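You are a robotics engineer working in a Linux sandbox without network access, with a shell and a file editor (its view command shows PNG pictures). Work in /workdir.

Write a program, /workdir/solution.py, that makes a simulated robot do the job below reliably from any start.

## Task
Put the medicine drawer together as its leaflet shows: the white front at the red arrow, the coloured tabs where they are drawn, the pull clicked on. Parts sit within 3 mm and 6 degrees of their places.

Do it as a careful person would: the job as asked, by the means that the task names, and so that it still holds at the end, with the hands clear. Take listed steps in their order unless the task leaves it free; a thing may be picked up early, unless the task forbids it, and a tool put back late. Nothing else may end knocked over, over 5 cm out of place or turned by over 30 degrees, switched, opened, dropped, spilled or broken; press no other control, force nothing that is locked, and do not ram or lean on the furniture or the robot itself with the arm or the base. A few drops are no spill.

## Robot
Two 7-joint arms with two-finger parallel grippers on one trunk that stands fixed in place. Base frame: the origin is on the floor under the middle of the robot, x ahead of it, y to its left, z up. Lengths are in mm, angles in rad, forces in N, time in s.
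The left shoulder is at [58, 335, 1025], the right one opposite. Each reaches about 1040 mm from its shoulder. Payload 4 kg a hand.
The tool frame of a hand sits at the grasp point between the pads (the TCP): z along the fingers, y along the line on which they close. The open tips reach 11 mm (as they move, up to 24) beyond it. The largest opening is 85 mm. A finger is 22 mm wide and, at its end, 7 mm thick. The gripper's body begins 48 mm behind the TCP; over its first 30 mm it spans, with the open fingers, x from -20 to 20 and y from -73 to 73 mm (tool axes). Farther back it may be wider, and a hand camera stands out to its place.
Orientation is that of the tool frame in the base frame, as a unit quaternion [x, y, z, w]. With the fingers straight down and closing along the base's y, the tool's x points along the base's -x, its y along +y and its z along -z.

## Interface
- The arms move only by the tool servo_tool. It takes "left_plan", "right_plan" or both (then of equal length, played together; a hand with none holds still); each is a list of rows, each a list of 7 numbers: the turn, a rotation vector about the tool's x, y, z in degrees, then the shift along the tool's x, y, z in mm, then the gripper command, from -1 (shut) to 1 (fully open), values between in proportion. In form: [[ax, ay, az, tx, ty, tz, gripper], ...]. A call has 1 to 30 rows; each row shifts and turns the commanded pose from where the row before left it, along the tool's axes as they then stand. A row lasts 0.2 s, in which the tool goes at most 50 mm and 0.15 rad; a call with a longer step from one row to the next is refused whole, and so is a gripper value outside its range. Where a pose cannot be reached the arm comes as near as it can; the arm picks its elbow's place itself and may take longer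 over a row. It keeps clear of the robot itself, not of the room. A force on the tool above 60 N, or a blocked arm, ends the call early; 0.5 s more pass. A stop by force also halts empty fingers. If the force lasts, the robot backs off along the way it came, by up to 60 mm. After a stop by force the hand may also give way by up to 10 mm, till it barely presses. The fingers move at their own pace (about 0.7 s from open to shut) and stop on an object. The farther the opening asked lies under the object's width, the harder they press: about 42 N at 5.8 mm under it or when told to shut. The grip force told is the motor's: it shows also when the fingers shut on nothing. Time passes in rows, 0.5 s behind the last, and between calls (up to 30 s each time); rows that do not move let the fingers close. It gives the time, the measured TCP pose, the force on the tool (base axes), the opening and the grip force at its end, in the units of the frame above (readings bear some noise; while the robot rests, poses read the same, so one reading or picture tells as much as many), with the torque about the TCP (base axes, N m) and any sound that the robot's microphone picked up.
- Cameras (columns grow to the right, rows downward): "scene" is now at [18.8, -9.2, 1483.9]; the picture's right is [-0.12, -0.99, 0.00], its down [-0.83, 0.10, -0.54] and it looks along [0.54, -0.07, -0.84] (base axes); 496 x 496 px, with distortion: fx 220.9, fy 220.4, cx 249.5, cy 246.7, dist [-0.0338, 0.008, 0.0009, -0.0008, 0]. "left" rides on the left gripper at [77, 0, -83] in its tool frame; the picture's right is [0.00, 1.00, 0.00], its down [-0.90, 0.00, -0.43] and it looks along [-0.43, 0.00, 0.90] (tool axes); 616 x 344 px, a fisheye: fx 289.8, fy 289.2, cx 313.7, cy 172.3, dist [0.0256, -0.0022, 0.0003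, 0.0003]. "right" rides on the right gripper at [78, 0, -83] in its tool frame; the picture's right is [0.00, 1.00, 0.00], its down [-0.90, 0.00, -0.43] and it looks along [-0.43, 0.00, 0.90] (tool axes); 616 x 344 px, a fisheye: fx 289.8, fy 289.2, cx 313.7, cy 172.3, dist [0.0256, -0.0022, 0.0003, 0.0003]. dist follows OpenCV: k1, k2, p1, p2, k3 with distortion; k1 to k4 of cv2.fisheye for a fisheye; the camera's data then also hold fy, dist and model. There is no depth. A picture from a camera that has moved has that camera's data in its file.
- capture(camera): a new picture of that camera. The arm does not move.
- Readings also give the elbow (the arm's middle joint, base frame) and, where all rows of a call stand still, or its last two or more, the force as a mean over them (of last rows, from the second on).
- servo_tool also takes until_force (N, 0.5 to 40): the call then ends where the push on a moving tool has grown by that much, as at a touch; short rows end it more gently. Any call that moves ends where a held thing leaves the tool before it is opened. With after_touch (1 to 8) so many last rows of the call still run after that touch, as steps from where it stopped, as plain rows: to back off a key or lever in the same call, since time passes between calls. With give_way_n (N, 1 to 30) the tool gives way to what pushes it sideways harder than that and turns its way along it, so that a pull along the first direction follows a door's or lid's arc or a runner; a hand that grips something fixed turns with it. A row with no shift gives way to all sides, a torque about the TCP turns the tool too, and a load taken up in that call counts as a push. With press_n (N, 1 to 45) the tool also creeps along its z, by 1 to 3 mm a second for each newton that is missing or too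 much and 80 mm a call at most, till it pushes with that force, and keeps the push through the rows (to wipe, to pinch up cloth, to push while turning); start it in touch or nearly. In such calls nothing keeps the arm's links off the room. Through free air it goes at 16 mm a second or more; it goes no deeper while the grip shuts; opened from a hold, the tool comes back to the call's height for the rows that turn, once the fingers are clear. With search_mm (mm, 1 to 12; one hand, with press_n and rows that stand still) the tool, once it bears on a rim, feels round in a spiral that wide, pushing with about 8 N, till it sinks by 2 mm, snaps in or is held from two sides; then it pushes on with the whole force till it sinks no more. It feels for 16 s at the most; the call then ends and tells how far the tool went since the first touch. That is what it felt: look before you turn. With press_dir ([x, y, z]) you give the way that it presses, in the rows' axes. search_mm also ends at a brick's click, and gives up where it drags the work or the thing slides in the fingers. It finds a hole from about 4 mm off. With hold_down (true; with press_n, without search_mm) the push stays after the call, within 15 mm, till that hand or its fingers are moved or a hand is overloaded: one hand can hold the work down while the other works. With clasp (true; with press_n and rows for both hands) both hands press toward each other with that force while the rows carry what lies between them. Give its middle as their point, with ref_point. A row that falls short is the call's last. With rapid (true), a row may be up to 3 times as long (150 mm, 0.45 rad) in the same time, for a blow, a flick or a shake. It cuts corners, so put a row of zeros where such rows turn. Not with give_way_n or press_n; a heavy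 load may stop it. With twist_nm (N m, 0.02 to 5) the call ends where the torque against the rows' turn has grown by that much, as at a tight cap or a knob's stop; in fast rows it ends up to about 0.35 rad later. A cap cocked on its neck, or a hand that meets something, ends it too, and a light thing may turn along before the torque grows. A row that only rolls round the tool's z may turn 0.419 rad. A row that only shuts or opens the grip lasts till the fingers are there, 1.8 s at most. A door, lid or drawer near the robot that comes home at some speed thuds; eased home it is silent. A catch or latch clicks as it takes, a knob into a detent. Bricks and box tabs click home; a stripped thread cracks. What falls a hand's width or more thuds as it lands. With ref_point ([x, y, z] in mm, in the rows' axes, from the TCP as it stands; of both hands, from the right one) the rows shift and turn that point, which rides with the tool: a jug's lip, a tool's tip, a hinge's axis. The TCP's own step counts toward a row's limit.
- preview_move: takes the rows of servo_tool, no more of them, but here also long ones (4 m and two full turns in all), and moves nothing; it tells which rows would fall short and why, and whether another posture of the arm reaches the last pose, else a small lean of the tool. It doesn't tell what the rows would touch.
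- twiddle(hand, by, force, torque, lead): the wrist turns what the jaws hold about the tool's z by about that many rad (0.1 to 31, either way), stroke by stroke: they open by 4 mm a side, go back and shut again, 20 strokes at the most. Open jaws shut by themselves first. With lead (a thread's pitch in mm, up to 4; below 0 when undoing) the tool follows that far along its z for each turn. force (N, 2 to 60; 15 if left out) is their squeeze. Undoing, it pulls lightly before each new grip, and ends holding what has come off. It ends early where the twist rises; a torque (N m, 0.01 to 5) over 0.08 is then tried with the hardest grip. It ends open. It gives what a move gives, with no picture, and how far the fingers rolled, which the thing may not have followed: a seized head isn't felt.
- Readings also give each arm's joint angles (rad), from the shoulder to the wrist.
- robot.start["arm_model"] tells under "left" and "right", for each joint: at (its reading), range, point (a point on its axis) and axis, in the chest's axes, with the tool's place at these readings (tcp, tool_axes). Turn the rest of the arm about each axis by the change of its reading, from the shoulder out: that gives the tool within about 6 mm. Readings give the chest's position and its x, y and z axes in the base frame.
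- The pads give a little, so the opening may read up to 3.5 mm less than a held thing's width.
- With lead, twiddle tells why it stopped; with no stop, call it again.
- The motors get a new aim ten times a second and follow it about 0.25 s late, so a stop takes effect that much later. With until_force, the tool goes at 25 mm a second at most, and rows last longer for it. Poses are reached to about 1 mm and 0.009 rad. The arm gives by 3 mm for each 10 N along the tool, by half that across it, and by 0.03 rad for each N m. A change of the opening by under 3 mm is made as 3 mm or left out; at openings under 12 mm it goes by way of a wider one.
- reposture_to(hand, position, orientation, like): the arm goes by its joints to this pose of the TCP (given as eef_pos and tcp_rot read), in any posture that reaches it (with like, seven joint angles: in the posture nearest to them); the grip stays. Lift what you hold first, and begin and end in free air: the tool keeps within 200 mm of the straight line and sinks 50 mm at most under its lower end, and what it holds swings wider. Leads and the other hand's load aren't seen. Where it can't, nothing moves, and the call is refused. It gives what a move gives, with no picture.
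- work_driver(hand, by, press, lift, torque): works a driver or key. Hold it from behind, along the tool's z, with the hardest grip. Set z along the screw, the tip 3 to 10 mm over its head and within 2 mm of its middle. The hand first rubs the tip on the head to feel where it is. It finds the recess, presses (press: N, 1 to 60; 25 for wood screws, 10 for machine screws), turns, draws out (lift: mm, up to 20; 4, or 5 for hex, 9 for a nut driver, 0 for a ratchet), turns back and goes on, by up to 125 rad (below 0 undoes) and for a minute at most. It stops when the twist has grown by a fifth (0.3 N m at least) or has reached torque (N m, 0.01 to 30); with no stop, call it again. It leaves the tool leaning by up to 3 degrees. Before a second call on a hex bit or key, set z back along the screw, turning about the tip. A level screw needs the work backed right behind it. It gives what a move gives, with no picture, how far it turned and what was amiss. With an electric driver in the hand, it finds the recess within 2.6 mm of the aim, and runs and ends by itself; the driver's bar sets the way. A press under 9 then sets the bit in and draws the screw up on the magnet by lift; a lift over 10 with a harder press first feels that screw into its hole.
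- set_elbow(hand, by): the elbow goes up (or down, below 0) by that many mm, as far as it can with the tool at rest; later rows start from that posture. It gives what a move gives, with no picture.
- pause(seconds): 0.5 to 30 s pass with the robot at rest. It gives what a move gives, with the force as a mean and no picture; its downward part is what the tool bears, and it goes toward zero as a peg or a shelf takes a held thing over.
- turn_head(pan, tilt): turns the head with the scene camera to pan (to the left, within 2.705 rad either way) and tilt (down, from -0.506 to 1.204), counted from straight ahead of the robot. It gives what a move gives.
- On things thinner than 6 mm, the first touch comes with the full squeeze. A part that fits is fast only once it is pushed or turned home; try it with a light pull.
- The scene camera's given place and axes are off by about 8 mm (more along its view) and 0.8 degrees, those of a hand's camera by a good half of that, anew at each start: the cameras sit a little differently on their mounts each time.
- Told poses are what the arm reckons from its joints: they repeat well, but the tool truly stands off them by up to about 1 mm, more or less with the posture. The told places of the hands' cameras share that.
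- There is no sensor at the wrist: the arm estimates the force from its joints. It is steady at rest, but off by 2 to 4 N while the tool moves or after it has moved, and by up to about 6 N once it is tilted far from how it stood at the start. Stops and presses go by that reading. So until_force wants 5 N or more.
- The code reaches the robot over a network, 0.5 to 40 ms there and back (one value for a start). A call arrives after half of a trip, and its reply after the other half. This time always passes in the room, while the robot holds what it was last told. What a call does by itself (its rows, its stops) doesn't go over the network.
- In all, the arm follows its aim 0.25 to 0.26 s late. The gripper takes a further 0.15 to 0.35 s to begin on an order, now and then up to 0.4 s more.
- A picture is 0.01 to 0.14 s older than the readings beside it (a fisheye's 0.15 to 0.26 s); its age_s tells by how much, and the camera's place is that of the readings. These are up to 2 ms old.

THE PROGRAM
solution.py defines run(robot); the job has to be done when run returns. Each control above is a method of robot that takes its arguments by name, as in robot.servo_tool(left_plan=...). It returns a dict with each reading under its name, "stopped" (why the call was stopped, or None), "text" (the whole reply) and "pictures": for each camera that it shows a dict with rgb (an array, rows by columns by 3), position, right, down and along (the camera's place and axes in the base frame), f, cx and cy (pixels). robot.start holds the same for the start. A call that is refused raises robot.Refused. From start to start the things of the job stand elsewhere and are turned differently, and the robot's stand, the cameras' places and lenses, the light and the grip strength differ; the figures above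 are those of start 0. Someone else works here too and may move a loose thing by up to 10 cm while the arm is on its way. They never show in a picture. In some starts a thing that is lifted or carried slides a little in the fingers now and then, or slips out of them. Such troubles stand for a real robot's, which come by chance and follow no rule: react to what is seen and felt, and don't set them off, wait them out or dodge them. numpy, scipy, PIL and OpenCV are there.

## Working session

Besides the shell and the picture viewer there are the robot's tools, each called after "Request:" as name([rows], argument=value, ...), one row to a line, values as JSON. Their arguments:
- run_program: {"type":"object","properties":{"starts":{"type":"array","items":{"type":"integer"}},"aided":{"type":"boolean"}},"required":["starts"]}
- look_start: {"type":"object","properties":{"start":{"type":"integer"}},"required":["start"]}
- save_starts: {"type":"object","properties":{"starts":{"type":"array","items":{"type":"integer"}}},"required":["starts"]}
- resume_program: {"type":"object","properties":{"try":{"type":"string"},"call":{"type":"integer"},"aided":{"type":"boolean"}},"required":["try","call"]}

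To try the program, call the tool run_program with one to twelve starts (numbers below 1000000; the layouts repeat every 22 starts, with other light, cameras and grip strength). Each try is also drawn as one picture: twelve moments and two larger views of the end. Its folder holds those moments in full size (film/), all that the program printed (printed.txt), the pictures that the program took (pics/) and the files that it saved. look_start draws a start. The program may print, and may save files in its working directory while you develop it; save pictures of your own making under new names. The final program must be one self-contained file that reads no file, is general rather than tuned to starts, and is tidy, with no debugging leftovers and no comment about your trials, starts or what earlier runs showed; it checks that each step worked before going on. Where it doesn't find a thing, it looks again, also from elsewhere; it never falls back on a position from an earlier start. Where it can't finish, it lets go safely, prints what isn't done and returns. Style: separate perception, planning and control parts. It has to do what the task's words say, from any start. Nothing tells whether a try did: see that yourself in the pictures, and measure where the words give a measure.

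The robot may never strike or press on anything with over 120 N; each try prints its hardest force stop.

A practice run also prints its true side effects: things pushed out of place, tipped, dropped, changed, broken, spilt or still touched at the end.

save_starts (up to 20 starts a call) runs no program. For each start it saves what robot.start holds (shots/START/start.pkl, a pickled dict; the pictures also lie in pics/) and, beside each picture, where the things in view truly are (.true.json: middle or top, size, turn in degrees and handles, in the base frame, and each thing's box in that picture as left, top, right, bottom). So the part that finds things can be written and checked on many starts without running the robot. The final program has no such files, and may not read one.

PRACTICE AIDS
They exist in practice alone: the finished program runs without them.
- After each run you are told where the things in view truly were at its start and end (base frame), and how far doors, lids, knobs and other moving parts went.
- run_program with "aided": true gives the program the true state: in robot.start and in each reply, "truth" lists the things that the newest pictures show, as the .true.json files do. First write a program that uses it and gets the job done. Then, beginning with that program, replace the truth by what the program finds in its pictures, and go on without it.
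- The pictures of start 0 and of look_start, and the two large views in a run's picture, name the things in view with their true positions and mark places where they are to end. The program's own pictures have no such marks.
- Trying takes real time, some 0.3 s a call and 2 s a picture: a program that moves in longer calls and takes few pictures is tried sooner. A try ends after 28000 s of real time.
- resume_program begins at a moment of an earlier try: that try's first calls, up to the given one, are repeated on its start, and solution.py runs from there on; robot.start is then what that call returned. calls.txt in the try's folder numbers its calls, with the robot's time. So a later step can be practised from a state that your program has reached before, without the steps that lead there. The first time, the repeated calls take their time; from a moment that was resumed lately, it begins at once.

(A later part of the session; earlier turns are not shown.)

```bash
cd /workdir && cat src/50_plan.py
```

```text
# ----------------------------------------------------------------------------
# Planning
# ----------------------------------------------------------------------------
STANDOFF = 70.0                 # from where a hand looks at its grasp
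HOVER = 13.0                    # over the mouth of the grooves
HANDOVER_COST = 5.0
MEETING_SPOTS = np.array([(-60, 0, 190), *itertools.product((-40, 10), (-190, 190), (80, 115, 150, 190))], float)
ROOMS = ((22, 3.0, 0.0), (12, 2.0, 0.6), (7, 0.7, 1.6))     # spare opening, margin round the hand, cost


@dataclass
class Grasps:
    """Poses of the TCP in a part's frame, with the fingers' widths and a cost for each."""
    poses: np.ndarray
    widths: np.ndarray
    costs: np.ndarray

    def __getitem__(self, index):
        return Grasps(self.poses[index], self.widths[index], self.costs[index])

    def costing(self, costs):
        return Grasps(self.poses, self.widths, costs)

    def cheapest(self, count):
        """The indices of the cheapest grasps, and of as many spread over the dearer ones."""
        order = np.argsort(self.costs)[:np.isfinite(self.costs).sum()]
        return np.r_[order[:count], order[count::max(1, len(order) // count)]]


@dataclass
class Hold:
    """How an arm holds, or is to hold, a part."""
    arm: Arm
    part: Body
    grasp: np.ndarray
    width: float

    @property
    def grasps(self):
        return Grasps(self.grasp[None], np.array([self.width]), np.zeros(1))

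    def height_in(self, place):
        """How high over its seat the part is by the arm's readings."""
        return difference(place.at(), self.arm.T @ inverse(self.grasp))[2]

    @property
    def depth(self):
        """How far the part reaches in between the fingers."""
        return tip_reach(self.width) - carry(inverse(self.grasp), self.part.shape.points)[:, 2].min()


def pinches(shape, closing):
    """Ways to pinch a shape along one axis: (pose of the finger tips, width, cost, thickness if flush)."""
    u, v = (axis for axis in range(3) if axis != closing)
    counts = np.where(np.arange(3) == closing, 1, np.clip(np.ceil(2 * shape.size), 1, 100)).astype(int)
    cell = shape.size / counts
    cells = shape.low + (np.array(list(np.ndindex(*counts))) + 0.5) * cell
    flat = cells[:, None, [u, v]]
    inside = ((flat > shape.boxes[:, 0, [u, v]]) & (flat < shape.boxes[:, 1, [u, v]])).all(2)
    cells, inside = cells[inside.any(1)], inside[inside.any(1)]
    tops = np.where(inside, shape.boxes[:, 1, closing], -np.inf).max(1)
    bottoms = np.where(inside, shape.boxes[:, 0, closing], np.inf).min(1)
    thin, step = min(u, v, key=lambda axis: shape.size[axis]), 4 if shape.size.max() < 70 else 8
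    for angle in np.radians(np.arange(0, 360, 15)):
        y, z = np.eye(3)[closing], np.cos(angle) * np.eye(3)[u] + np.sin(angle) * np.eye(3)[v]
        x = np.cross(y, z)
        across, along = (cells - shape.middle) @ x, (cells - shape.middle) @ z
        for side in step * np.arange(np.ceil(across.min() / step), across.max() / step):
            strip = np.flatnonzero(np.abs(across - side) < 11)
            first, last = along[strip].min() - 0.3, along[strip].max() + 0.3
            tips = [(first + depth, 0.0) for depth in (6, 9, 13, 18, 25) if first + depth < last + 5]
            if shape.size[thin] < 12 and abs(z[thin]) > 0.45:       # with the tips flush with the far face
                room = shape.size[thin] / 2 - np.sign(z[thin]) * side * x[thin] - 11 * abs(x[thin])
                tips += [((room - less) / abs(z[thin]), shape.size[thin] * (less == 0.8 and abs(z[thin]) > 0.99))
                         for less in (0, 0.8, 1.6)]
            for tip, thickness in tips:
                pad = strip[along[strip] < tip]
                top, bottom = tops[pad].max(initial=-np.inf), bottoms[pad].min(initial=np.inf)
                touch = cells[pad[(tops[pad] > top - 0.3) & (bottoms[pad] < bottom + 0.3)]]
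                area = len(touch) * cell[u] * cell[v]
                if area > 14:
                    lever, radius = length(touch.mean(0) - shape.middle), length(touch.std(0))
                    point = shape.middle + side * x + tip * z + ((top + bottom) / 2 - shape.middle[closing]) * y
                    yield pose(point, np.c_[x, y, z]), top - bottom, 90 / area + lever / radius / 8, thickness


@functools.cache
def grasps_of(shape):
    """All grasps of a shape; a thin one may also be taken by its edges while it lies askew."""
    found = []
    for closing in np.flatnonzero(shape.size < OPEN - 8):
        for tips, width, cost, thickness in pinches(shape, closing):
            found.append((tips, width, cost))
            for roll in (-24, -16, -8, 8, 16, 24) if thickness else ():
                sine, cosine = np.abs(np.sin(np.radians(roll))), np.cos(np.radians(roll))
                askew = (tips @ pose((0.8 - thickness / 2) * Z, turn(roll * X))
                         @ pose(((width * sine + thickness * cosine) / 2 - 0.3) * Z))
                found.append((askew, width * cosine + thickness * sine, cost + abs(roll) / 10))
    tips, widths, costs = map(np.array, zip(*found))
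    widths = widths.round(1)
    poses = tips @ pose(-tip_reach(widths)[:, None] * Z)
    grasps = Grasps(np.r_[poses, poses @ pose(R=turn(180 * Z))], np.tile(widths, 2), np.tile(costs, 2))
    itself = [Body("part", shape, np.eye(4))]
    return grasps[hand_clearance(grasps.poses, grasps.widths + 2.6, itself, 20, 1.0, 60) > 0]


def hand_clearance(poses, widths, bodies, *room):
    """How far hands of some widths stay from the bodies."""
    found = np.zeros(len(poses))
    for width in np.unique(widths):
        found[widths == width] = clearance(hand_boxes(width, *room), poses[widths == width], bodies, 8.0)
    return found


def between_hands(given, taken):
    """How far a hand at each given grasp stays from one at each taken grasp, as they come and go."""
    found = np.full((len(given.costs), len(taken.costs)), -1.0)
    angles = angle_between(given.poses[:, None, :3, 2], taken.poses[:, :3, 2])
    for a, b in itertools.product(np.unique(given.widths), np.unique(taken.widths)):
        i, j = np.nonzero((angles > 55) & (angles < 155) & (given.widths == a)[:, None] & (taken.widths == b))
        found[i, j] = gaps(hand_boxes(b, 14, 0, STANDOFF), taken.poses[j], hand_boxes(a, 11, 0, STANDOFF), given.poses[i])
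    return found


def tightness(gap, least):
    """The cost of a small gap."""
    return np.where(gap > least, 2 * np.exp(-np.maximum(gap - least, 0) / 1.8), np.inf)


def slant(poses):
    """The cost of fingers and a camera that do not point down."""
    look = poses[..., :3, :3] @ turn(-CAMERA_SLANT * Y) @ Z
    tilt = angle_between(poses[..., :3, 2], -Z)
    return np.where(tilt < 80, (tilt / 70) ** 2 + (angle_between(look, -Z) / 55) ** 2, np.inf)


def camera_pose(eye, R):
    """The TCP's pose that puts the hand's camera at eye."""
    return pose(eye - R @ CAMERA, R)


def overhead(eye, heading, lean):
    """A pose from which the hand's camera looks down, leaning toward a heading."""
    return camera_pose(eye, hand_axes(heading, CAMERA_SLANT + lean))


def holding(arm, T, grasp):
    """The hand's pose that holds a part at T, leaned about the part's foot where it is far away."""
    return arm.leaned(T @ grasp, T[:3, 3], REACH - 1.5)


def parked(arm):
    return pose((470, arm.side * 430, 1030), hand_axes(-45 * arm.side, 25))


class GraspPlanner:
    """Chooses how to take a part so that it can be put in, if need be by way of the other hand."""

    def __init__(self, scene, arms):
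        self.scene, self.arms = scene, arms
        self.tried = []             # (part, pose of the hand) of the takes so far

    def hand_at(self, arm, part, grasps):
        """The hand's poses for grasps of a part that stands or lies, leaned where it is far away."""
        poses = part.T @ grasps.poses
        pivots = carry(poses, tip_reach(grasps.widths.mean()) * Z)
        pivots[:, 2] = part.corners[:, 2].min()
        return arm.leaned(poses, pivots, REACH - 3.5)

    def takes(self, arm, part):
        """All grasps with the cost of taking the part so from where it is, and the spare openings."""
        grasps = grasps_of(part.shape)
        poses = self.hand_at(arm, part, grasps)
        lean = angle_between(poses[:, :3, 2], (part.T @ grasps.poses)[:, :3, 2])
        costs = (grasps.costs + np.where(lean < 4, lean / 2, np.inf) + slant(poses) / 2
                 + (arm.strain(poses) + arm.strain(arm.leaned(backed(poses, STANDOFF)))) / 2)
        costs += sum(4.0 * near(poses, T, 8, 20) for other, T in self.tried if other is part)
        spares, extras = np.zeros(len(costs)), np.full(len(costs), np.inf)
        for spare, margin, extra in ROOMS:
            i = np.flatnonzero(np.isfinite(costs) & np.isinf(extras))
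            i = i[hand_clearance(backed(poses[i], 0.4), grasps.widths[i], self.scene.obstacles(part),
                                 spare, margin, STANDOFF) > 0]
            spares[i], extras[i] = spare, extra
        return grasps.costing(costs + extras), spares

    def puts(self, arm, part, place, grasps, shorts=None):
        """For each grasp the cost of putting the part in, the symmetry used and how high it is let go."""
        shorts = shorts or ([0.0] if place.clicks else np.arange(0, min(place.depth - 9, 11), 1.5))
        costs = np.full((len(grasps.costs), len(part.shape.symmetries), len(shorts)), np.inf)
        for s, symmetry in enumerate(part.shape.symmetries):
            seated = place.at() @ symmetry @ grasps.poses
            fixed = slant(seated) * (3 if place.clicks else 1)
            for height, most in ((0, 0.7), (place.depth, 1.2)):
                poses = holding(arm, place.at(height), symmetry @ grasps.poses)
                lean = angle_between(poses[:, :3, 2], seated[:, :3, 2])
                fixed += arm.strain(poses) / 2 + np.where(lean < most, 6 * lean / most, np.inf)
            fixed += np.exp(arm.side * 2.5 * seated[:, 1, 2])              # leaning its own way leaves the other room
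            fixed += 1.5 * (np.abs(grasps.poses[:, 0, 1]) < 0.9)           # pads on the faces keep them upright
            fixed += (s > 0) * (0.5 if part in self.scene.strayed else 6)
            i = np.flatnonzero(np.isfinite(fixed + grasps.costs))
            for k, short in enumerate(shorts):
                gap = hand_clearance(shifted(seated[i], short * Z), grasps.widths[i],
                                     self.scene.obstacles(part), 11)
                costs[i, s, k] = fixed[i] + short / 3 + tightness(gap, 1.0)
                i = i[gap < 5]
        s, k = np.divmod(costs.reshape(len(costs), -1).argmin(1), len(shorts))
        return costs.min((1, 2)), s, np.asarray(shorts)[k]

    def finishing(self, arm, part, place, handovers):
        """The best grasps for an arm to be handed the part in, with so many hand-overs still to come."""
        grasps = grasps_of(part.shape)
        if not handovers:
            grasps = grasps.costing(grasps.costs + self.puts(arm, part, place, grasps)[0])
            return grasps[grasps.cheapest(120)]
        grasps, onward = grasps[grasps.cheapest(150)], self.finishing(arm.other, part, place, handovers - 1)
        costs = (tightness(between_hands(grasps, onward), 2.5) + onward.costs).min(1, initial=np.inf)
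        grasps = grasps.costing(grasps.costs + costs + HANDOVER_COST)
        return grasps[grasps.cheapest(120)]

    def meetings(self, arm, part, given, taken, spots):
        """The part's poses for a hand-over at spots over the board, with the hands in a V, and their costs."""
        up, across = -unit(given[:3, 2] + taken[:3, 2]), arm.side * unit(taken[:3, 2] - given[:3, 2])
        R = turn(grid({3: (30, 15), 4: (45, 15), 5: (60, 15)})[:, 3:]) @ np.array([np.cross(across, up), across, up])
        poses = pose(carry(self.scene.board.T, spots)[:, None], R) @ pose(-part.shape.middle)
        costs = np.where(arm.from_other(poses @ given, poses @ taken) > 40, 0.0, np.inf)
        for hand, T in ((arm, poses @ given), (arm.other, poses @ taken)):
            costs += hand.strain(T) + hand.strain(backed(T, STANDOFF)) + (angle_between(T[..., :3, 2], -Z) / 75) ** 4
        return poses, costs / 2

    def meeting(self, hold, taken):
        """The part's pose for a hand-over: low and near by, rather over a wing of the board than over the drawer."""
        part, obstacles = hold.part, self.scene.obstacles(hold.part)
        poses, costs = self.meetings(hold.arm, part, hold.grasp, taken.grasp, MEETING_SPOTS)
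        way = length(carry(self.scene.board.T, MEETING_SPOTS) - hold.arm.T[:3, 3])
        costs += (way / 250 + MEETING_SPOTS[:, 2] / 60 + 4 * (MEETING_SPOTS[:, 1] == 0))[:, None]
        poses = poses.reshape(-1, 4, 4)[np.argsort(costs, axis=None)[:np.isfinite(costs).sum()]]
        for boxes, local in ((part.shape.boxes, np.eye(4)), (hand_boxes(hold.width, 11, 0, STANDOFF), hold.grasp),
                             (hand_boxes(taken.width, 14, 0, STANDOFF), taken.grasp)):
            poses = poses[clearance(boxes, poses @ local, obstacles) > 18]
        if not len(poses):
            raise Trouble(f"there is no room to hand the {part.name} over")
        return poses[0]

    def handover(self, arm, part, offered, onward):
        """The best of the offered grasps to hand over from: (cost, its index, the other's hold)."""
        index, best = offered.cheapest(60), (np.inf, None, None)
        costs = (offered.costs[index, None] + tightness(between_hands(offered[index], onward), 2.5)
                 + onward.costs + HANDOVER_COST)
        for pair in np.argsort(costs, axis=None)[:150]:
            i, j = np.unravel_index(pair, costs.shape)
            if costs[i, j] >= best[0]:
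                break
            _, more = self.meetings(arm, part, offered.poses[index[i]], onward.poses[j], MEETING_SPOTS[:1])
            if costs[i, j] + more.min() < best[0]:
                best = costs[i, j] + more.min(), index[i], Hold(arm.other, part, onward.poses[j], onward.widths[j])
        return best

    def choose(self, part, place, offers):
        """Of the grasps {arm: grasps} the best: (arm, its index, the other's hold or None)."""
        plans = []
        for arm, offered in offers.items():
            costs = offered.costs + self.puts(arm, part, place, offered)[0]
            plans.append((costs.min(), arm, costs.argmin(), None))
        for later, good_enough in ((0, 10), (1, 25)):
            for arm, offered in offers.items():
                if min(plan[0] for plan in plans) > good_enough and np.isfinite(offered.costs).any():
                    cost, *plan = self.handover(arm, part, offered, self.finishing(arm.other, part, place, later))
                    plans.append((cost, arm, *plan))
        note("plans", [plan[0] for plan in plans])
        cost, *plan = min(plans, key=lambda plan: plan[0])
        if np.isinf(cost):
            raise NoGrasp(f"there is no way to hold the {part.name}")
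        return plan

    def take(self, part, place):
        """The hold in which to take a part, and the spare opening for it."""
        takes = {arm: self.takes(arm, part) for arm in self.arms}
        arm, i, _ = self.choose(part, place, {arm: takes[arm][0] for arm in self.arms})
        grasps, spares = takes[arm]
        self.tried.append((part, part.T @ grasps.poses[i]))
        return Hold(arm, part, grasps.poses[i], grasps.widths[i]), spares[i]

    def push(self, part, place):
        """The hold in which shut fingers stand on the middle of a part's top."""
        above = (part.shape.high[2] + 1) * Z
        top = above - cast(part.shape.boxes, above + 3 * Y, -Z[None]) * Z
        heading, tilt = (v.reshape(-1, 1) for v in np.meshgrid(np.arange(0, 360, 90), (-15, 0, 15, 30)))
        poses = backed(pose(top + 11 * np.sin(np.radians(abs(tilt))) * Z, hand_axes(heading, tilt)), tip_reach(0))
        pushes = Grasps(poses, np.zeros(len(poses)), abs(tilt[:, 0]) / 10)
        costs = np.array([pushes.costs + self.puts(arm, part, place, pushes, [3.0])[0] for arm in self.arms])
        if np.isinf(costs.min()):
            raise Trouble(f"there is no way to push the {part.name} down")
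        k, i = np.unravel_index(costs.argmin(), costs.shape)
        return Hold(self.arms[k], part, poses[i], 0.0)


class NoGrasp(Trouble):
    """No hand can take a part as it lies."""


class MotionPlanner:
    """Finds free ways for the hands, and poses from which their cameras see well."""

    def __init__(self, scene, holds):
        self.scene, self.holds = scene, holds

    def pieces(self, arm):
        """The hand and its load, each as (boxes, pose in the tool's frame)."""
        hold = self.holds.get(arm)
        if hold:
            return [(hand_boxes(hold.width), np.eye(4)), (hold.part.shape.boxes, inverse(hold.grasp))]
        return [(hand_boxes(min(arm.width, arm.opening), abs(arm.width - arm.opening)), np.eye(4))]

    def room(self, arm, poses):
        obstacles = self.scene.obstacles(*(hold.part for hold in self.holds.values()))
        return np.min([clearance(boxes, poses @ T, obstacles, 10.0) for boxes, T in self.pieces(arm)], axis=0)

    def apart(self, arm, poses, other_poses):
        """How far the two hands with their loads are from each other."""
        hands = [gaps(a, poses @ A, b, other_poses @ B) for a, A in self.pieces(arm) for b, B in self.pieces(arm.other)]
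        return np.min(hands + [arm.from_other(poses, other_poses)], axis=0)

    def raised(self, arm, T, height):
        """A pose, lifted till the hand and its load are that high over the board."""
        lowest = min(carry(T @ local, box_corners(boxes))[..., 2].min() for boxes, local in self.pieces(arm))
        return arm.leaned(shifted(T, max(self.scene.level + height - lowest, 0) * Z), limit=REACH - 2)

    def is_free(self, arm, corners):
        """Whether the way through the corners can be gone; it may not get tighter than a tight end is."""
        ends = self.room(arm, np.array([corners[0], corners[-1]]))
        for k, (a, b) in enumerate(zip(corners, corners[1:])):
            poses = np.array([a, *arm.line(a, b, 15.0)])
            least, shift = 8.0, unit((b - a)[:3, 3])
            straight = abs(shift[2]) > 0.999 or (arm not in self.holds and abs(shift @ a[:3, 2]) > 0.999)
            for end, leg in zip(ends, (0, len(corners) - 2)):
                if k == leg and (straight or end > 4):
                    least = min(least, end - (1.5 if straight else 0.1))
            slacks = arm.slacks(poses)
            if ((slacks < np.minimum(slacks[[0, -1]].min(0), 0) - 5).any()
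                    or np.abs(np.diff(arm.joints(poses)[3])).max() > 90 or self.room(arm, poses).min() < least):
                return False
        return True

    def ways(self, arm, target):
        """Free paths to a pose: straight or over the things, then by drawing back and by swerves to the arm's side."""
        if near(arm.T, target, 1, 0.5):
            yield np.array([arm.T])
        for swerves, back in itertools.product(((0, 0), (0, 1), (1, 0), (1, 1), None), (0, STANDOFF)):
            start, end = (arm.leaned(backed(T, back), limit=REACH) for T in (arm.T, target))
            for height in (-np.inf, 90, 130, 190):
                up, over = self.raised(arm, start, height), self.raised(arm, end, height)
                wide = [arm.leaned(shifted(T, (-30, arm.side * 120, 0))) for T in (up, over)]
                middle = list(itertools.compress(wide, swerves)) if swerves else [parked(arm)]
                corners = [arm.T]
                for T in (start, up, *middle, over, end, target):
                    corners += [] if near(T, corners[-1], 0.01, 0.01) else [T]
                if len(corners) > 1 and self.is_free(arm, corners):
                    yield arm.path(corners[1:])
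                    break

    def together(self, arm, target, other_target):
        """Paths for both hands on which they stay apart; one may have to wait for the other."""
        found, own, others = [], [], []
        for a, b in itertools.zip_longest(self.ways(arm, target), self.ways(arm.other, other_target)):
            pairs = [(earlier, b) for earlier in own if b is not None]
            others += [b] * (b is not None)
            pairs += [(a, other) for other in others if a is not None]
            own += [a] * (a is not None)
            for a, b in pairs:
                for delay in (0, 6, -6, len(a), -len(b)):
                    count = max(len(a) + max(-delay, 0), len(b) + max(delay, 0))
                    A, B = (path[np.clip(np.arange(count) - max(wait, 0), 0, len(path) - 1)]
                            for path, wait in ((a, -delay), (b, delay)))
                    apart = self.apart(arm, A, B)
                    lack = max(min(18, apart[0] - 2, apart[-1] - 2) - apart.min(), 0)
                    if lack == 0 or apart.min() > 6:
                        found.append((lack, count, {arm: A, arm.other: B}))
            if any(lack == 0 for lack, _, _ in found):
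                break
        return min(found, key=lambda paths: paths[:2])[2] if found else None

    def free_spot(self, hold):
        """The hand's pose that lays its part on the most open spot of the board."""
        arm, board = hold.arm, self.scene.board
        T = arm.T @ inverse(hold.grasp)
        corners = carry(T, box_corners(hold.part.shape.outline)[0])
        foot = np.r_[corners.mean(0)[:2], corners[:, 2].min()]
        spots = carry(board.T, grid({0: (140, 10), 1: (280, 10)})[:, :3] + (-10, 0, 1))
        poses = shifted(arm.T, spots - foot)
        others = self.scene.bodies(hold.part, board)
        room = np.min([clearance(boxes, poses @ local, others, 40.0) for boxes, local in self.pieces(arm)], axis=0)
        return poses[(arm.strain(poses) - room / 10 + length(spots - foot) / 500).argmin()]

    def outlooks(self, arm, point, distance):
        """Poses in reach from which a hand's camera looks at a point, their costs, and the lines of sight."""
        angles = np.arange(0, 360, 20)
        heading, tilt, roll, farther = (v.reshape(-1, 1) for v in np.meshgrid(angles, (30, 42, 54), angles, (0, 40, 80)))
        R = hand_axes(heading, tilt) @ turn(roll * Z)
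        poses = camera_pose(point - (distance + farther) * R[:, :, 2], R @ turn((CAMERA_SLANT - 6) * Y))
        winding = (np.array(arm.joints(poses)).T - arm.joints(parked(arm)))[:, [1, 3]] / (110, 170)
        crossing = np.exp(-arm.side * arm.forearm(poses)[0][:, 1] / 70)
        costs = arm.strain(poses) + dot(winding, winding) + crossing + (((tilt - 40) / 20) ** 2 + farther / 45)[:, 0]
        i = np.flatnonzero(np.isfinite(costs))
        i = i[clearance(hand_boxes(OPEN), poses[i], self.scene.obstacles(), 20.0) > 15]
        return poses[i], costs[i], R[i, :, 2]

    def shares_seen(self, poses, points, things):
        """The share of the points that an open hand's camera sees from each pose."""
        fingers = hand_boxes(OPEN)[:8]
        return np.array([in_sight(carry(T, CAMERA), points, things + [(fingers, T)]).mean() for T in poses])

    def watches(self, hold, place):
        """The best poses for the free hand to watch a held part go into its place."""
        arm, shape, T = hold.arm.other, hold.part.shape, place.at(place.depth)
        holder = T @ hold.grasp
        poses, costs, sights = self.outlooks(arm, carry(T, 10 * Z), 160 + 0.4 * shape.size.max())
        for other in (shifted(holder, 50 * Z), holder, place.at() @ hold.grasp):
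            apart = np.minimum(arm.from_other(poses, other), gaps(hand_boxes(OPEN), poses, hand_boxes(hold.width, 11), other))
            costs = costs + tightness(apart / 10, 2.4) / 2
        costs += 4 * (1 - np.abs(sights @ holder[:3, 1])) + 0.4 * (sights[:, 0] < 0)
        best = np.argsort(costs)[:min(40, np.isfinite(costs).sum())]
        things = [body.thing for body in self.scene.bodies(hold.part)] + [(hand_boxes(hold.width), holder)]
        points = carry(T, shape.points[::len(shape.points) // 80])
        return list(poses[best[np.argsort(costs[best] - 4 * self.shares_seen(poses[best], points, things))[:6]]])

    def facing(self, arm, frame):
        """The best poses from which a hand's camera faces the x-y plane of a frame."""
        poses, costs, sights = self.outlooks(arm, frame[:3, 3], 150)
        return poses[np.argsort(costs + 20 * sights @ frame[:3, 2])[:5]]

    def close_ups(self, arms, part, count=3):
        """Arms and poses for close looks at a loose part from several sides."""
        things = [body.thing for body in self.scene.bodies(part)]
        points = carry(part.T, part.shape.points[::len(part.shape.points) // 60])
        options = []
        for arm in arms:
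            poses, costs, sights = self.outlooks(arm, part.middle, 165 + 0.3 * part.shape.size.max())
            i = np.argsort(costs)[:250]
            costs = costs[i] - 4 * self.shares_seen(poses[i], points, things)
            options += [[cost, arm, T, unit(sight[:2])] for T, cost, sight in zip(poses[i], costs, sights[i])]
        chosen = []
        for _ in range(count if options else 0):
            _, arm, T, side = min(options, key=lambda option: option[0])
            chosen.append((arm, T))
            for option in options:
                option[0] += 5 * max(option[3] @ side, 0) ** 2
        return chosen
```

```bash
cd /workdir && cat src/60_task.py dev/hooks.py
```

```text
# ----------------------------------------------------------------------------
# The job
# ----------------------------------------------------------------------------
# From where the hands' cameras overlook the board: x, y toward the hand's own side, height, heading, lean.
STATIONS = ((-70, 160, 340, 0, 0), (-50, 300, 270, -90, 32))
WIDER_STATIONS = ((-60, 330, 380, 0, 0), (30, 230, 340, -45, 10))
CLEAR = 88.0                    # over the board, fingers are clear of the drawer
ENTRY = 2.0                     # over the mouth of the grooves, a part is lined up
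TRIES = 6


class Job:
    """Puts the drawer together, step by step."""

    def __init__(self, robot):
        self.rig = Rig(robot)
        self.holds = self.rig.holds
        self.scene = self.grasps = self.motion = self.drawn = None
        self.done = set()

    def set_up(self, T):
        self.scene = Scene(T)
        self.grasps = GraspPlanner(self.scene, self.rig.arms)
        self.motion = MotionPlanner(self.scene, self.holds)

    # -- moving and looking

    def go(self, arm, target, *other_targets):
        """Takes a hand to a pose, and the other to the first of its poses to which there is a way."""
        for other_target in other_targets or [parked(arm.other)]:
            paths = self.motion.together(arm, target, other_target)
            if paths:
                return self.rig.travel(paths, rest=2)
        raise Trouble(f"there is no free way for the {arm.name} hand")

    def rise(self, arm):
        """Draws a hand straight up till it is clear of the drawer."""
        arm.move(self.motion.raised(arm, arm.T, CLEAR), step=20, rest=2)

    def park(self):
        if self.scene:
            self.go(self.rig.left, parked(self.rig.left))

    def look(self, *arms):
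        for hold in self.holds.values():
            hold.part.put(hold.arm.T @ inverse(hold.grasp))
        return [self.rig.look(arm) for arm in arms]

    def overlook(self, station):
        """Views of the board's halves from both hands."""
        x, y, height, heading, lean = station
        for arm in self.rig.arms:
            arm.opening = OPEN
        self.go(self.rig.left, *(
            arm.leaned(overhead(carry(self.scene.board.T, (x, arm.side * y, height)), arm.side * heading, lean))
            for arm in self.rig.arms))
        return self.look(*self.rig.arms)

    # -- finding things

    def sight_board(self):
        """The kit as one body, roughly placed by the head's camera."""
        for arm in self.rig.arms:
            try:
                arm.reposture(parked(arm))
            except Trouble:
                note("REPOSTURE REFUSED")
                arm.move(parked(arm))
        for pan, tilt in ((0.0, 0.85), (0.5, 0.85), (-0.5, 0.85), (0.0, 0.5)):
            self.rig.call("turn_head", pan=pan, tilt=tilt)
            view = self.rig.look()
            score, T = find_board(view)
            note("board", score, T[:3, 3])
            if score > 0.35:
                kit = Body("kit", kit_shape(), T)
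                fit([view], [kit], {kit: ON_TABLE}, (5, 4, 3, 2), (3, 3, 3, 0.3, 0.3, 0.3))
                return kit
        raise Trouble("the kit's board is not to be seen")

    def survey(self):
        """Finds the board and the parts on it, and how the cameras sit on the hands."""
        kit, views = self.sight_board(), []
        self.set_up(kit.T)
        for station, reach in zip(STATIONS, (36, 14)):
            for view in self.overlook(station):
                nudge(view, [view], [kit], [kit], grid({0: (reach, 2), 1: (reach, 2), 2: (reach / 2, reach / 4), 5: (1.5, 1.5)}))
                fit([view], [kit], {}, (5, 4, 3, 2), (30, 30, 30, 2, 2, 2))
                views.append(view)
            fit(views, [kit], {kit: ON_TABLE}, (2, 2), mounts=True)
            self.set_up(kit.T)
        note("kit", difference(np.eye(4), kit.T), [difference(np.eye(4), a.mount) for a in self.rig.arms])
        if support(views, [kit], [kit]) < 0.45:
            raise Trouble("the kit does not look as expected")
        self.scene.lock_on_all(views)
        self.scene.face_arrow(views)
        self.scene.missing.update([part for part in self.scene.parts.values() if not self.scene.shows(views, part)])
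        for part in list(self.scene.missing):
            self.scene.find(views, part)
        show("survey", views, self.scene.bodies())

    def read_leaflet(self):
        """Reads from the leaflet behind the board where the tabs go."""
        for y in (20, -100, 140, -220, 260):
            arm = self.rig.left if y > 0 else self.rig.right
            frame = self.scene.board.T @ pose((258, y, 35), LEAFLET_AXES)
            with contextlib.suppress(Trouble):
                self.go(arm.other, parked(arm.other), *self.motion.facing(arm, frame))
                view, = self.look(arm)
                show("leaflet", [view], self.scene.bodies())
                self.drawn = read_plan(view, frame)
            if self.drawn:
                return
        raise Trouble("the leaflet's plan is not to be seen")

    def search(self, part):
        """Looks for a part on the board, then also round it; tells whether it is found."""
        views = []
        for apron, stations in enumerate((STATIONS, WIDER_STATIONS)):
            views += [view for station in stations for view in self.overlook(station)]
            self.scene.lock_on_all(views)
            show("search", views, self.scene.bodies())
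            if self.scene.find(views, part, apron):
                return True
        return False

    def inspect(self, part):
        """Looks closely from several sides how a loose part lies."""
        views = []
        for arm, T in self.motion.close_ups(self.rig.arms, part):
            arm.opening = OPEN
            if self.motion.together(arm, T, parked(arm.other)):
                self.go(arm, T)
                views += self.look(arm)
        self.scene.missing.add(part)
        self.scene.lock_on_all(views)
        show("close", views, self.scene.bodies() + [part])
        if len(views) < 2 or not self.scene.find(views, part, 1, close=True):
            raise Trouble(f"the {part.name} is not to be found")
        self.scene.rest(views, part)

    def measure(self, hold, base):
        """Measures with both cameras how a held part stands to a base, and corrects the hold by that."""
        arm, part = hold.arm, hold.part
        views = self.look(arm, arm.other)
        edges = self.scene.in_fingers(views, part, backed(arm.T, -tip_reach(hold.width)), base)
        note("measure", [support([v], self.scene.bodies(), [part]) for v in views], difference(arm.T @ inverse(hold.grasp), part.T), "base", [support([v], self.scene.bodies(), self.scene.on(base)) for v in views])
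        show("held", views, self.scene.bodies())
        if edges < 0.35:
            raise Trouble(f"the {part.name} is not to be seen in the fingers")
        hold.grasp = inverse(part.T) @ arm.T
        return views

    # -- taking and passing on

    def pinch(self, hold, T):
        """Takes an open hand along its fingers to T and shuts it; tells whether it has the part."""
        arm, start, opening = hold.arm, hold.arm.T, hold.arm.opening
        arm.move(arm.leaned(backed(T, 28), limit=REACH), step=25)
        arm.move(T, until_force=10)
        note("reached", difference(T, arm.T), arm.read("ft_force"))
        if near(arm.T, T, 3, 2):
            arm.settle(T, 0.5, 1)
            arm.grip(0)
            note("gripped", arm.width, hold.width, arm.read("ft_force"), difference(T, arm.T))
            if arm.holds(hold.width):
                self.holds[arm] = hold
                return True
            arm.grip(opening)
        arm.move(start, step=20)
        return False

    def pick(self, part, place):
        """Takes a part from where it stands or lies."""
        hold, spare = self.grasps.take(part, place)
        arm = hold.arm
        note("PICK", part.name, describe(hold), spare)
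        arm.opening = min(hold.width + spare, OPEN)
        self.go(arm, arm.leaned(backed(self.grasps.hand_at(arm, part, hold.grasps)[0], STANDOFF)))
        view, = self.look(arm)
        there = self.scene.confirm(view, part)
        show("pick", [view], self.scene.bodies())
        if not there:
            raise Trouble(f"the {part.name} is no longer where it was")
        T = view.reached(self.grasps.hand_at(arm, part, hold.grasps)[0])
        if not self.pinch(hold, backed(T, -0.7 if hold.depth < 4.5 else 0.0)):
            raise Trouble(f"the fingers did not get hold of the {part.name}")
        hold.grasp = inverse(view.reached(part.T)) @ arm.T
        if arm.move(arm.leaned(shifted(arm.T, 22 * Z), limit=REACH), until_force=20):
            raise Trouble(f"the {part.name} is caught on something")
        return hold

    def hand_over(self, hold, taken):
        """Passes a part to the other hand; returns the hold in which it is then."""
        giver, taker, part = hold.arm, taken.arm, hold.part
        meeting = self.grasps.meeting(hold, taken)
        note("HANDOVER", describe(hold), describe(taken), carry(inverse(self.scene.board.T) @ meeting, part.shape.middle))
        taker.opening = min(taken.width + 14, OPEN)
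        self.go(giver, meeting @ hold.grasp, backed(meeting @ taken.grasp, STANDOFF))
        views = self.measure(hold, self.scene.board)
        if (not near(part.T, meeting, 12, 8) or between_hands(hold.grasps, taken.grasps)[0, 0] < 1.5
                or not self.pinch(taken, views[1].reached(part.T @ taken.grasp))):
            return hold
        del self.holds[giver]
        giver.grip(hold.width + 11)
        giver.move(backed(giver.T, STANDOFF), step=20)
        return taken

    def let_go(self, hold):
        del self.holds[hold.arm]
        hold.arm.grip(hold.width + 11)
        self.rise(hold.arm)

    def lay_down(self, hold):
        """Lowers a part that is still held onto a free spot of the board, and lets go."""
        arm = hold.arm
        with contextlib.suppress(Trouble):
            if arm.holds(hold.width):
                self.go(arm, shifted(self.motion.free_spot(hold), 20 * Z))
        with contextlib.suppress(Trouble):
            if arm.holds(hold.width):
                arm.move(shifted(arm.T, (self.scene.level - arm.T[2, 3]) * Z), until_force=6)
        self.let_go(hold)

    # -- putting in

    def line_up(self, hold, place):
        """Brings a held part over the mouth of its grooves, measuring till it is nearly there."""
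        for _ in range(3):
            hold.arm.settle(holding(hold.arm, place.at(place.depth + ENTRY, place.aside), hold.grasp), rest=2)
            self.measure(hold, self.scene.carcass)
            note("miss", difference(place.at(place.depth + ENTRY, place.aside), hold.part.T))
            if near(place.at(place.depth + ENTRY, place.aside), hold.part.T, 2.0, 1.5):
                break

    def lower(self, hold, place, offset, short):
        """Lowers a lined up part by feel; returns how high over its seat it got."""
        arm, self.rig.heard = hold.arm, ""
        entry, inside, seat = (holding(arm, place.at(height) @ pose(offset), hold.grasp)
                               for height in (place.depth + ENTRY, place.depth - 5, short or -3))
        arm.settle(entry)
        if not arm.move(inside, step=1.0, until_force=6):
            arm.move(seat, until_force=10)
            if place.clicks:
                self.press(arm, place)
        note("lowered", difference(place.at(), arm.T @ inverse(hold.grasp)), arm.read("ft_force"))
        return hold.height_in(place)

    def press(self, arm, place):
        """Presses a part home; one that has yet to click is pressed harder and harder till it does."""
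        for force in (15, 25, 35, 45):
            arm.press_down(force)
            note("press", force, arm.read("ft_force"), arm.T[:3, 3])
            if not place.clicks or self.rig.has_clicked:
                return

    def insert(self, hold, place):
        """Puts a held part in and lets go; returns False if it turns out to be held unfit for that."""
        arm, part = hold.arm, hold.part
        _, symmetry, _ = self.grasps.puts(arm, part, place, hold.grasps)
        hold.grasp = part.shape.symmetries[symmetry[0]] @ hold.grasp
        hover = holding(arm, place.at(place.depth + HOVER, place.aside), hold.grasp)
        self.go(arm, hover, *self.motion.watches(hold, place))
        self.measure(hold, self.scene.carcass)
        for offset in ((0, 0, 0), (0, 0, 0), (0.6, 0, 0), (-0.6, 0, 0), (0, 0.6, 0), (0, -0.6, 0)):
            cost, symmetry, short = (v[0] for v in self.grasps.puts(arm, part, place, hold.grasps))
            if np.isinf(cost) or symmetry:
                return False
            self.line_up(hold, place)
            height = self.lower(hold, place, offset, short)
            if height < short + 3:
                part.put(place.local @ pose(max(height, 0) * Z), place.base)
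                self.let_go(hold)
                return True
            arm.move(holding(arm, place.at(place.depth + ENTRY + 2) @ pose(offset), hold.grasp), step=15)
        raise Trouble(f"the {part.name} does not go in")

    def push_down(self, part, place):
        """Pushes a part that is in its grooves home with the shut fingers; returns the height felt."""
        push = self.grasps.push(part, place)
        arm, T = push.arm, holding(push.arm, place.at(place.miss(part)[2] + 3), push.grasp)
        note("PUSH", describe(push))
        arm.opening = 0
        self.go(arm, arm.leaned(shifted(T, HOVER * Z), limit=REACH), *self.motion.watches(push, place))
        arm.move(T, step=2, until_force=10)
        self.press(arm, place)
        height = push.height_in(place)
        note("felt", height)
        arm.move(arm.leaned(shifted(T, 2 * HOVER * Z), limit=REACH), step=20, rest=2)
        return height

    def see_home(self, part, place, push_first):
        """Looks at a part in its grooves and pushes it down while it stands high; tells whether it sits."""
        for push in (push_first, True, True):
            heights = [self.push_down(part, place)] if push else np.arange(0, max(place.miss(part)[2], 0) + 2.5, 4)
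            views = self.look(*self.rig.arms)
            there = self.scene.in_place(views, part, place, heights)
            note("SEATED", part.name, there, place.miss(part))
            show("done", views, self.scene.bodies())
            if not there or (heights[0] < 1.8 if push else place.miss(part)[2] < 1.3):
                return there
        return False

    # -- the whole

    def bring(self, part, place):
        """Takes a part and puts it in, by way of the other hand if need be."""
        hold = self.pick(part, place)
        for _ in range(6):
            _, _, taken = self.grasps.choose(part, place, {hold.arm: hold.grasps})
            if taken:
                hold = self.hand_over(hold, taken)
            elif self.insert(hold, place):
                return
        raise Trouble(f"the {part.name} could not be brought into a good hold")

    def fit_in(self, part, place):
        """Finds a part and sees it into its place."""
        if part in self.scene.missing and not self.search(part):
            part.put(place.local, place.base)       # it may be hidden in the drawer
        if part in self.scene.missing | self.scene.strayed:
            self.inspect(part)
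        if place.has(part) and self.see_home(part, place, True):
            return
        self.bring(part, place)
        if not self.see_home(part, place, place.clicks and not self.rig.has_clicked):
            raise Trouble(f"the {part.name} does not sit in its place")

    def do_step(self, step):
        """Puts in the parts {part: place} of one step; one that can't be taken as it lies waits for the others."""
        waiting = [(part, 1) for part in step if part not in self.done]
        while waiting:
            part, count = waiting.pop(0)
            try:
                self.fit_in(part, step[part])
                self.done.add(part)
            except Trouble as trouble:
                print(f"Try {count} for the {part.name}: {trouble}.")
                note("TROUBLE", trouble)
                untouched = isinstance(trouble, NoGrasp) and not self.holds
                waiting.insert(len(waiting) if untouched else 0, (part, count + 1))
                if not untouched:
                    self.scene.missing.add(part)
                for hold in list(self.holds.values()):
                    self.lay_down(hold)
                if count == TRIES:
                    raise
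            checkpoint(self)

    def check(self, parts):
        """Looks the drawer over; those of the parts that have left their places count as not done."""
        views = [view for station in STATIONS for view in self.overlook(station)]
        self.scene.lock_on_all(views)
        show("check", views, self.scene.bodies())
        lost = {part for part in parts if not self.scene.shows(views, part)}
        note("CHECK", [part.name for part in lost])
        self.done -= lost
        self.scene.missing |= lost

    def assemble(self):
        """Does the leaflet's steps, then again what a later one has undone."""
        steps = leaflet(self.scene.carcass, self.scene.parts, self.drawn)
        for step in steps:
            self.do_step(step)
        self.check(itertools.chain(*steps[:-1]))
        for step in steps:
            self.do_step(step)


def run(robot):
    job = Job(robot)
    try:
        if not restore(job): job.survey()
        if not job.drawn: job.read_leaflet()
        job.assemble()
        print("The drawer is put together.")
    except Trouble as trouble:
        done = {part.name for part in job.done}
        print(f"Not finished: {trouble}. Not in place: {', '.join(name for name in PARTS if name not in done)}.")
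    with contextlib.suppress(Trouble):
        job.park()


# ---- dev hooks
import pickle as _pk, traceback as _tb
np.set_printoptions(precision=2, suppress=True, linewidth=220, legacy='1.25')
_st = {'n': 0, 'rig': None, 'calls': 0}
def _fmt(a):
    if isinstance(a, (float, np.floating)): return '%.2f' % a
    if isinstance(a, (list, tuple)): return '[' + ' '.join(_fmt(b) for b in a) + ']'
    if isinstance(a, np.ndarray): return _fmt([float(b) for b in a.ravel()]) if a.ndim else '%.2f' % a
    return str(a)[:int(300)]
def note(*a):
    with open('log.txt', 'a') as f: print('%6.1f' % (_st['rig'].readings['clock'] if _st['rig'] else 0), *[_fmt(b) for b in a], file=f)
def overlay(view, bodies, s=2):
    im = np.clip((view.rgb[..., ::-1] / 255) ** 0.85 * 255, 0, 255).astype(np.uint8)
    im = cv2.resize(im, None, fx=s, fy=s, interpolation=cv2.INTER_CUBIC)
    for e in visible_edges(view, bodies):
        e.match(2); px, _ = e.locate()
        for p, o, w in zip((px + 0.5) * s - 0.5, e.offsets, e.weights):
            cv2.circle(im, (int(p[0] * 8), int(p[1] * 8)), 5, (255, 0, 255) if abs(o) < 0.8 and w > 0.2 else (0, 0, 255), -1, cv2.LINE_AA, 3)
    return im
def show(tag, views, bodies):
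    _st['n'] += 1
    rec = dict(views=[{k: (v.astype(np.uint8) if k == 'rgb' else v) for k, v in w.__dict__.items() if k != 'smooth'} for w in views], bodies={b.name: b.T for b in bodies if b.name != 'fixture'})
    _pk.dump(rec, open('v%03d_%s.pkl' % (_st['n'], tag), 'wb')); note('  [v%03d_%s]' % (_st['n'], tag))
_init = Rig.__init__
def _init2(self, robot):
    if _STATE: robot.start.setdefault('arm_model', _STATE['arm_model'])
    _init(self, robot); _st['rig'] = self
Rig.__init__ = _init2
_call = Rig.call
def _call2(self, name, **k):
    r = _call(self, name, **k); _st['calls'] += 1
    odd = [l for l in r['text'].split('\n') if l.strip() != 'taken' and not any(l.startswith(p) for p in ('clock', 'left_', 'right_', 'chest', 'head', 'pictures', 'left joints', 'right joints', 'capture taken'))]
    if odd: note('    >', name, ' | '.join(odd))
    return r
Rig.call = _call2
_run = run
def run(robot):
    try: _run(robot)
    except Exception: open('log.txt','a').write(_tb.format_exc()[-1200:]); print(_tb.format_exc()[-200:])
_STATE = None
def describe(h):
    g=h.grasp; return '%s w%.1f tip%s z%s x%s'%(h.arm.name[0],h.width,_fmt(carry(g,tip_reach(h.width)*Z).round(0)),_fmt(g[:3,2]),_fmt(g[:3,0].round(1)))
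def checkpoint(job):
    S = job.scene; B = [S.board, S.carcass, *S.parts.values()]
    rec = dict(bodies={b.name: (b.local.tolist(), b.base.name if b.base else None) if not b.base or b.base in B else (b.T.tolist(), None) for b in B}, missing=[b.name for b in S.missing], done=[b.name for b in job.done], drawn=job.drawn, strayed=[b.name for b in S.strayed], mounts=[a.mount.tolist() for a in job.rig.arms], openings=[a.opening for a in job.rig.arms], arm_model=job.rig.readings['arm_model'])
    _pk.dump(rec, open('state_%d.pkl' % _st['calls'], 'wb')); note('checkpoint at call', _st['calls'])
def restore(job):
    if _STATE is None: return False
    job.set_up(np.array(_STATE['bodies']['board'][0])); S = job.scene
    B = {b.name: b for b in [S.board, S.carcass, *S.parts.values()]}
    for n, (l, b) in _STATE['bodies'].items(): B[n].put(np.array(l), B.get(b))
    if not S.carcass.base: S.carcass.put_at(S.carcass.T, S.board)
    S.missing.update(B[n] for n in _STATE['missing']); S.strayed.update(B[n] for n in _STATE['strayed'])
    job.done.update(B[n] for n in _STATE.get('done', [n for n in S.parts if B[n].base not in (None, S.board)])); job.drawn = _STATE.get('drawn')
    for a, m, o in zip(job.rig.arms, _STATE['mounts'], _STATE['openings']): a.mount[:] = m; a.opening = o
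    return True
```

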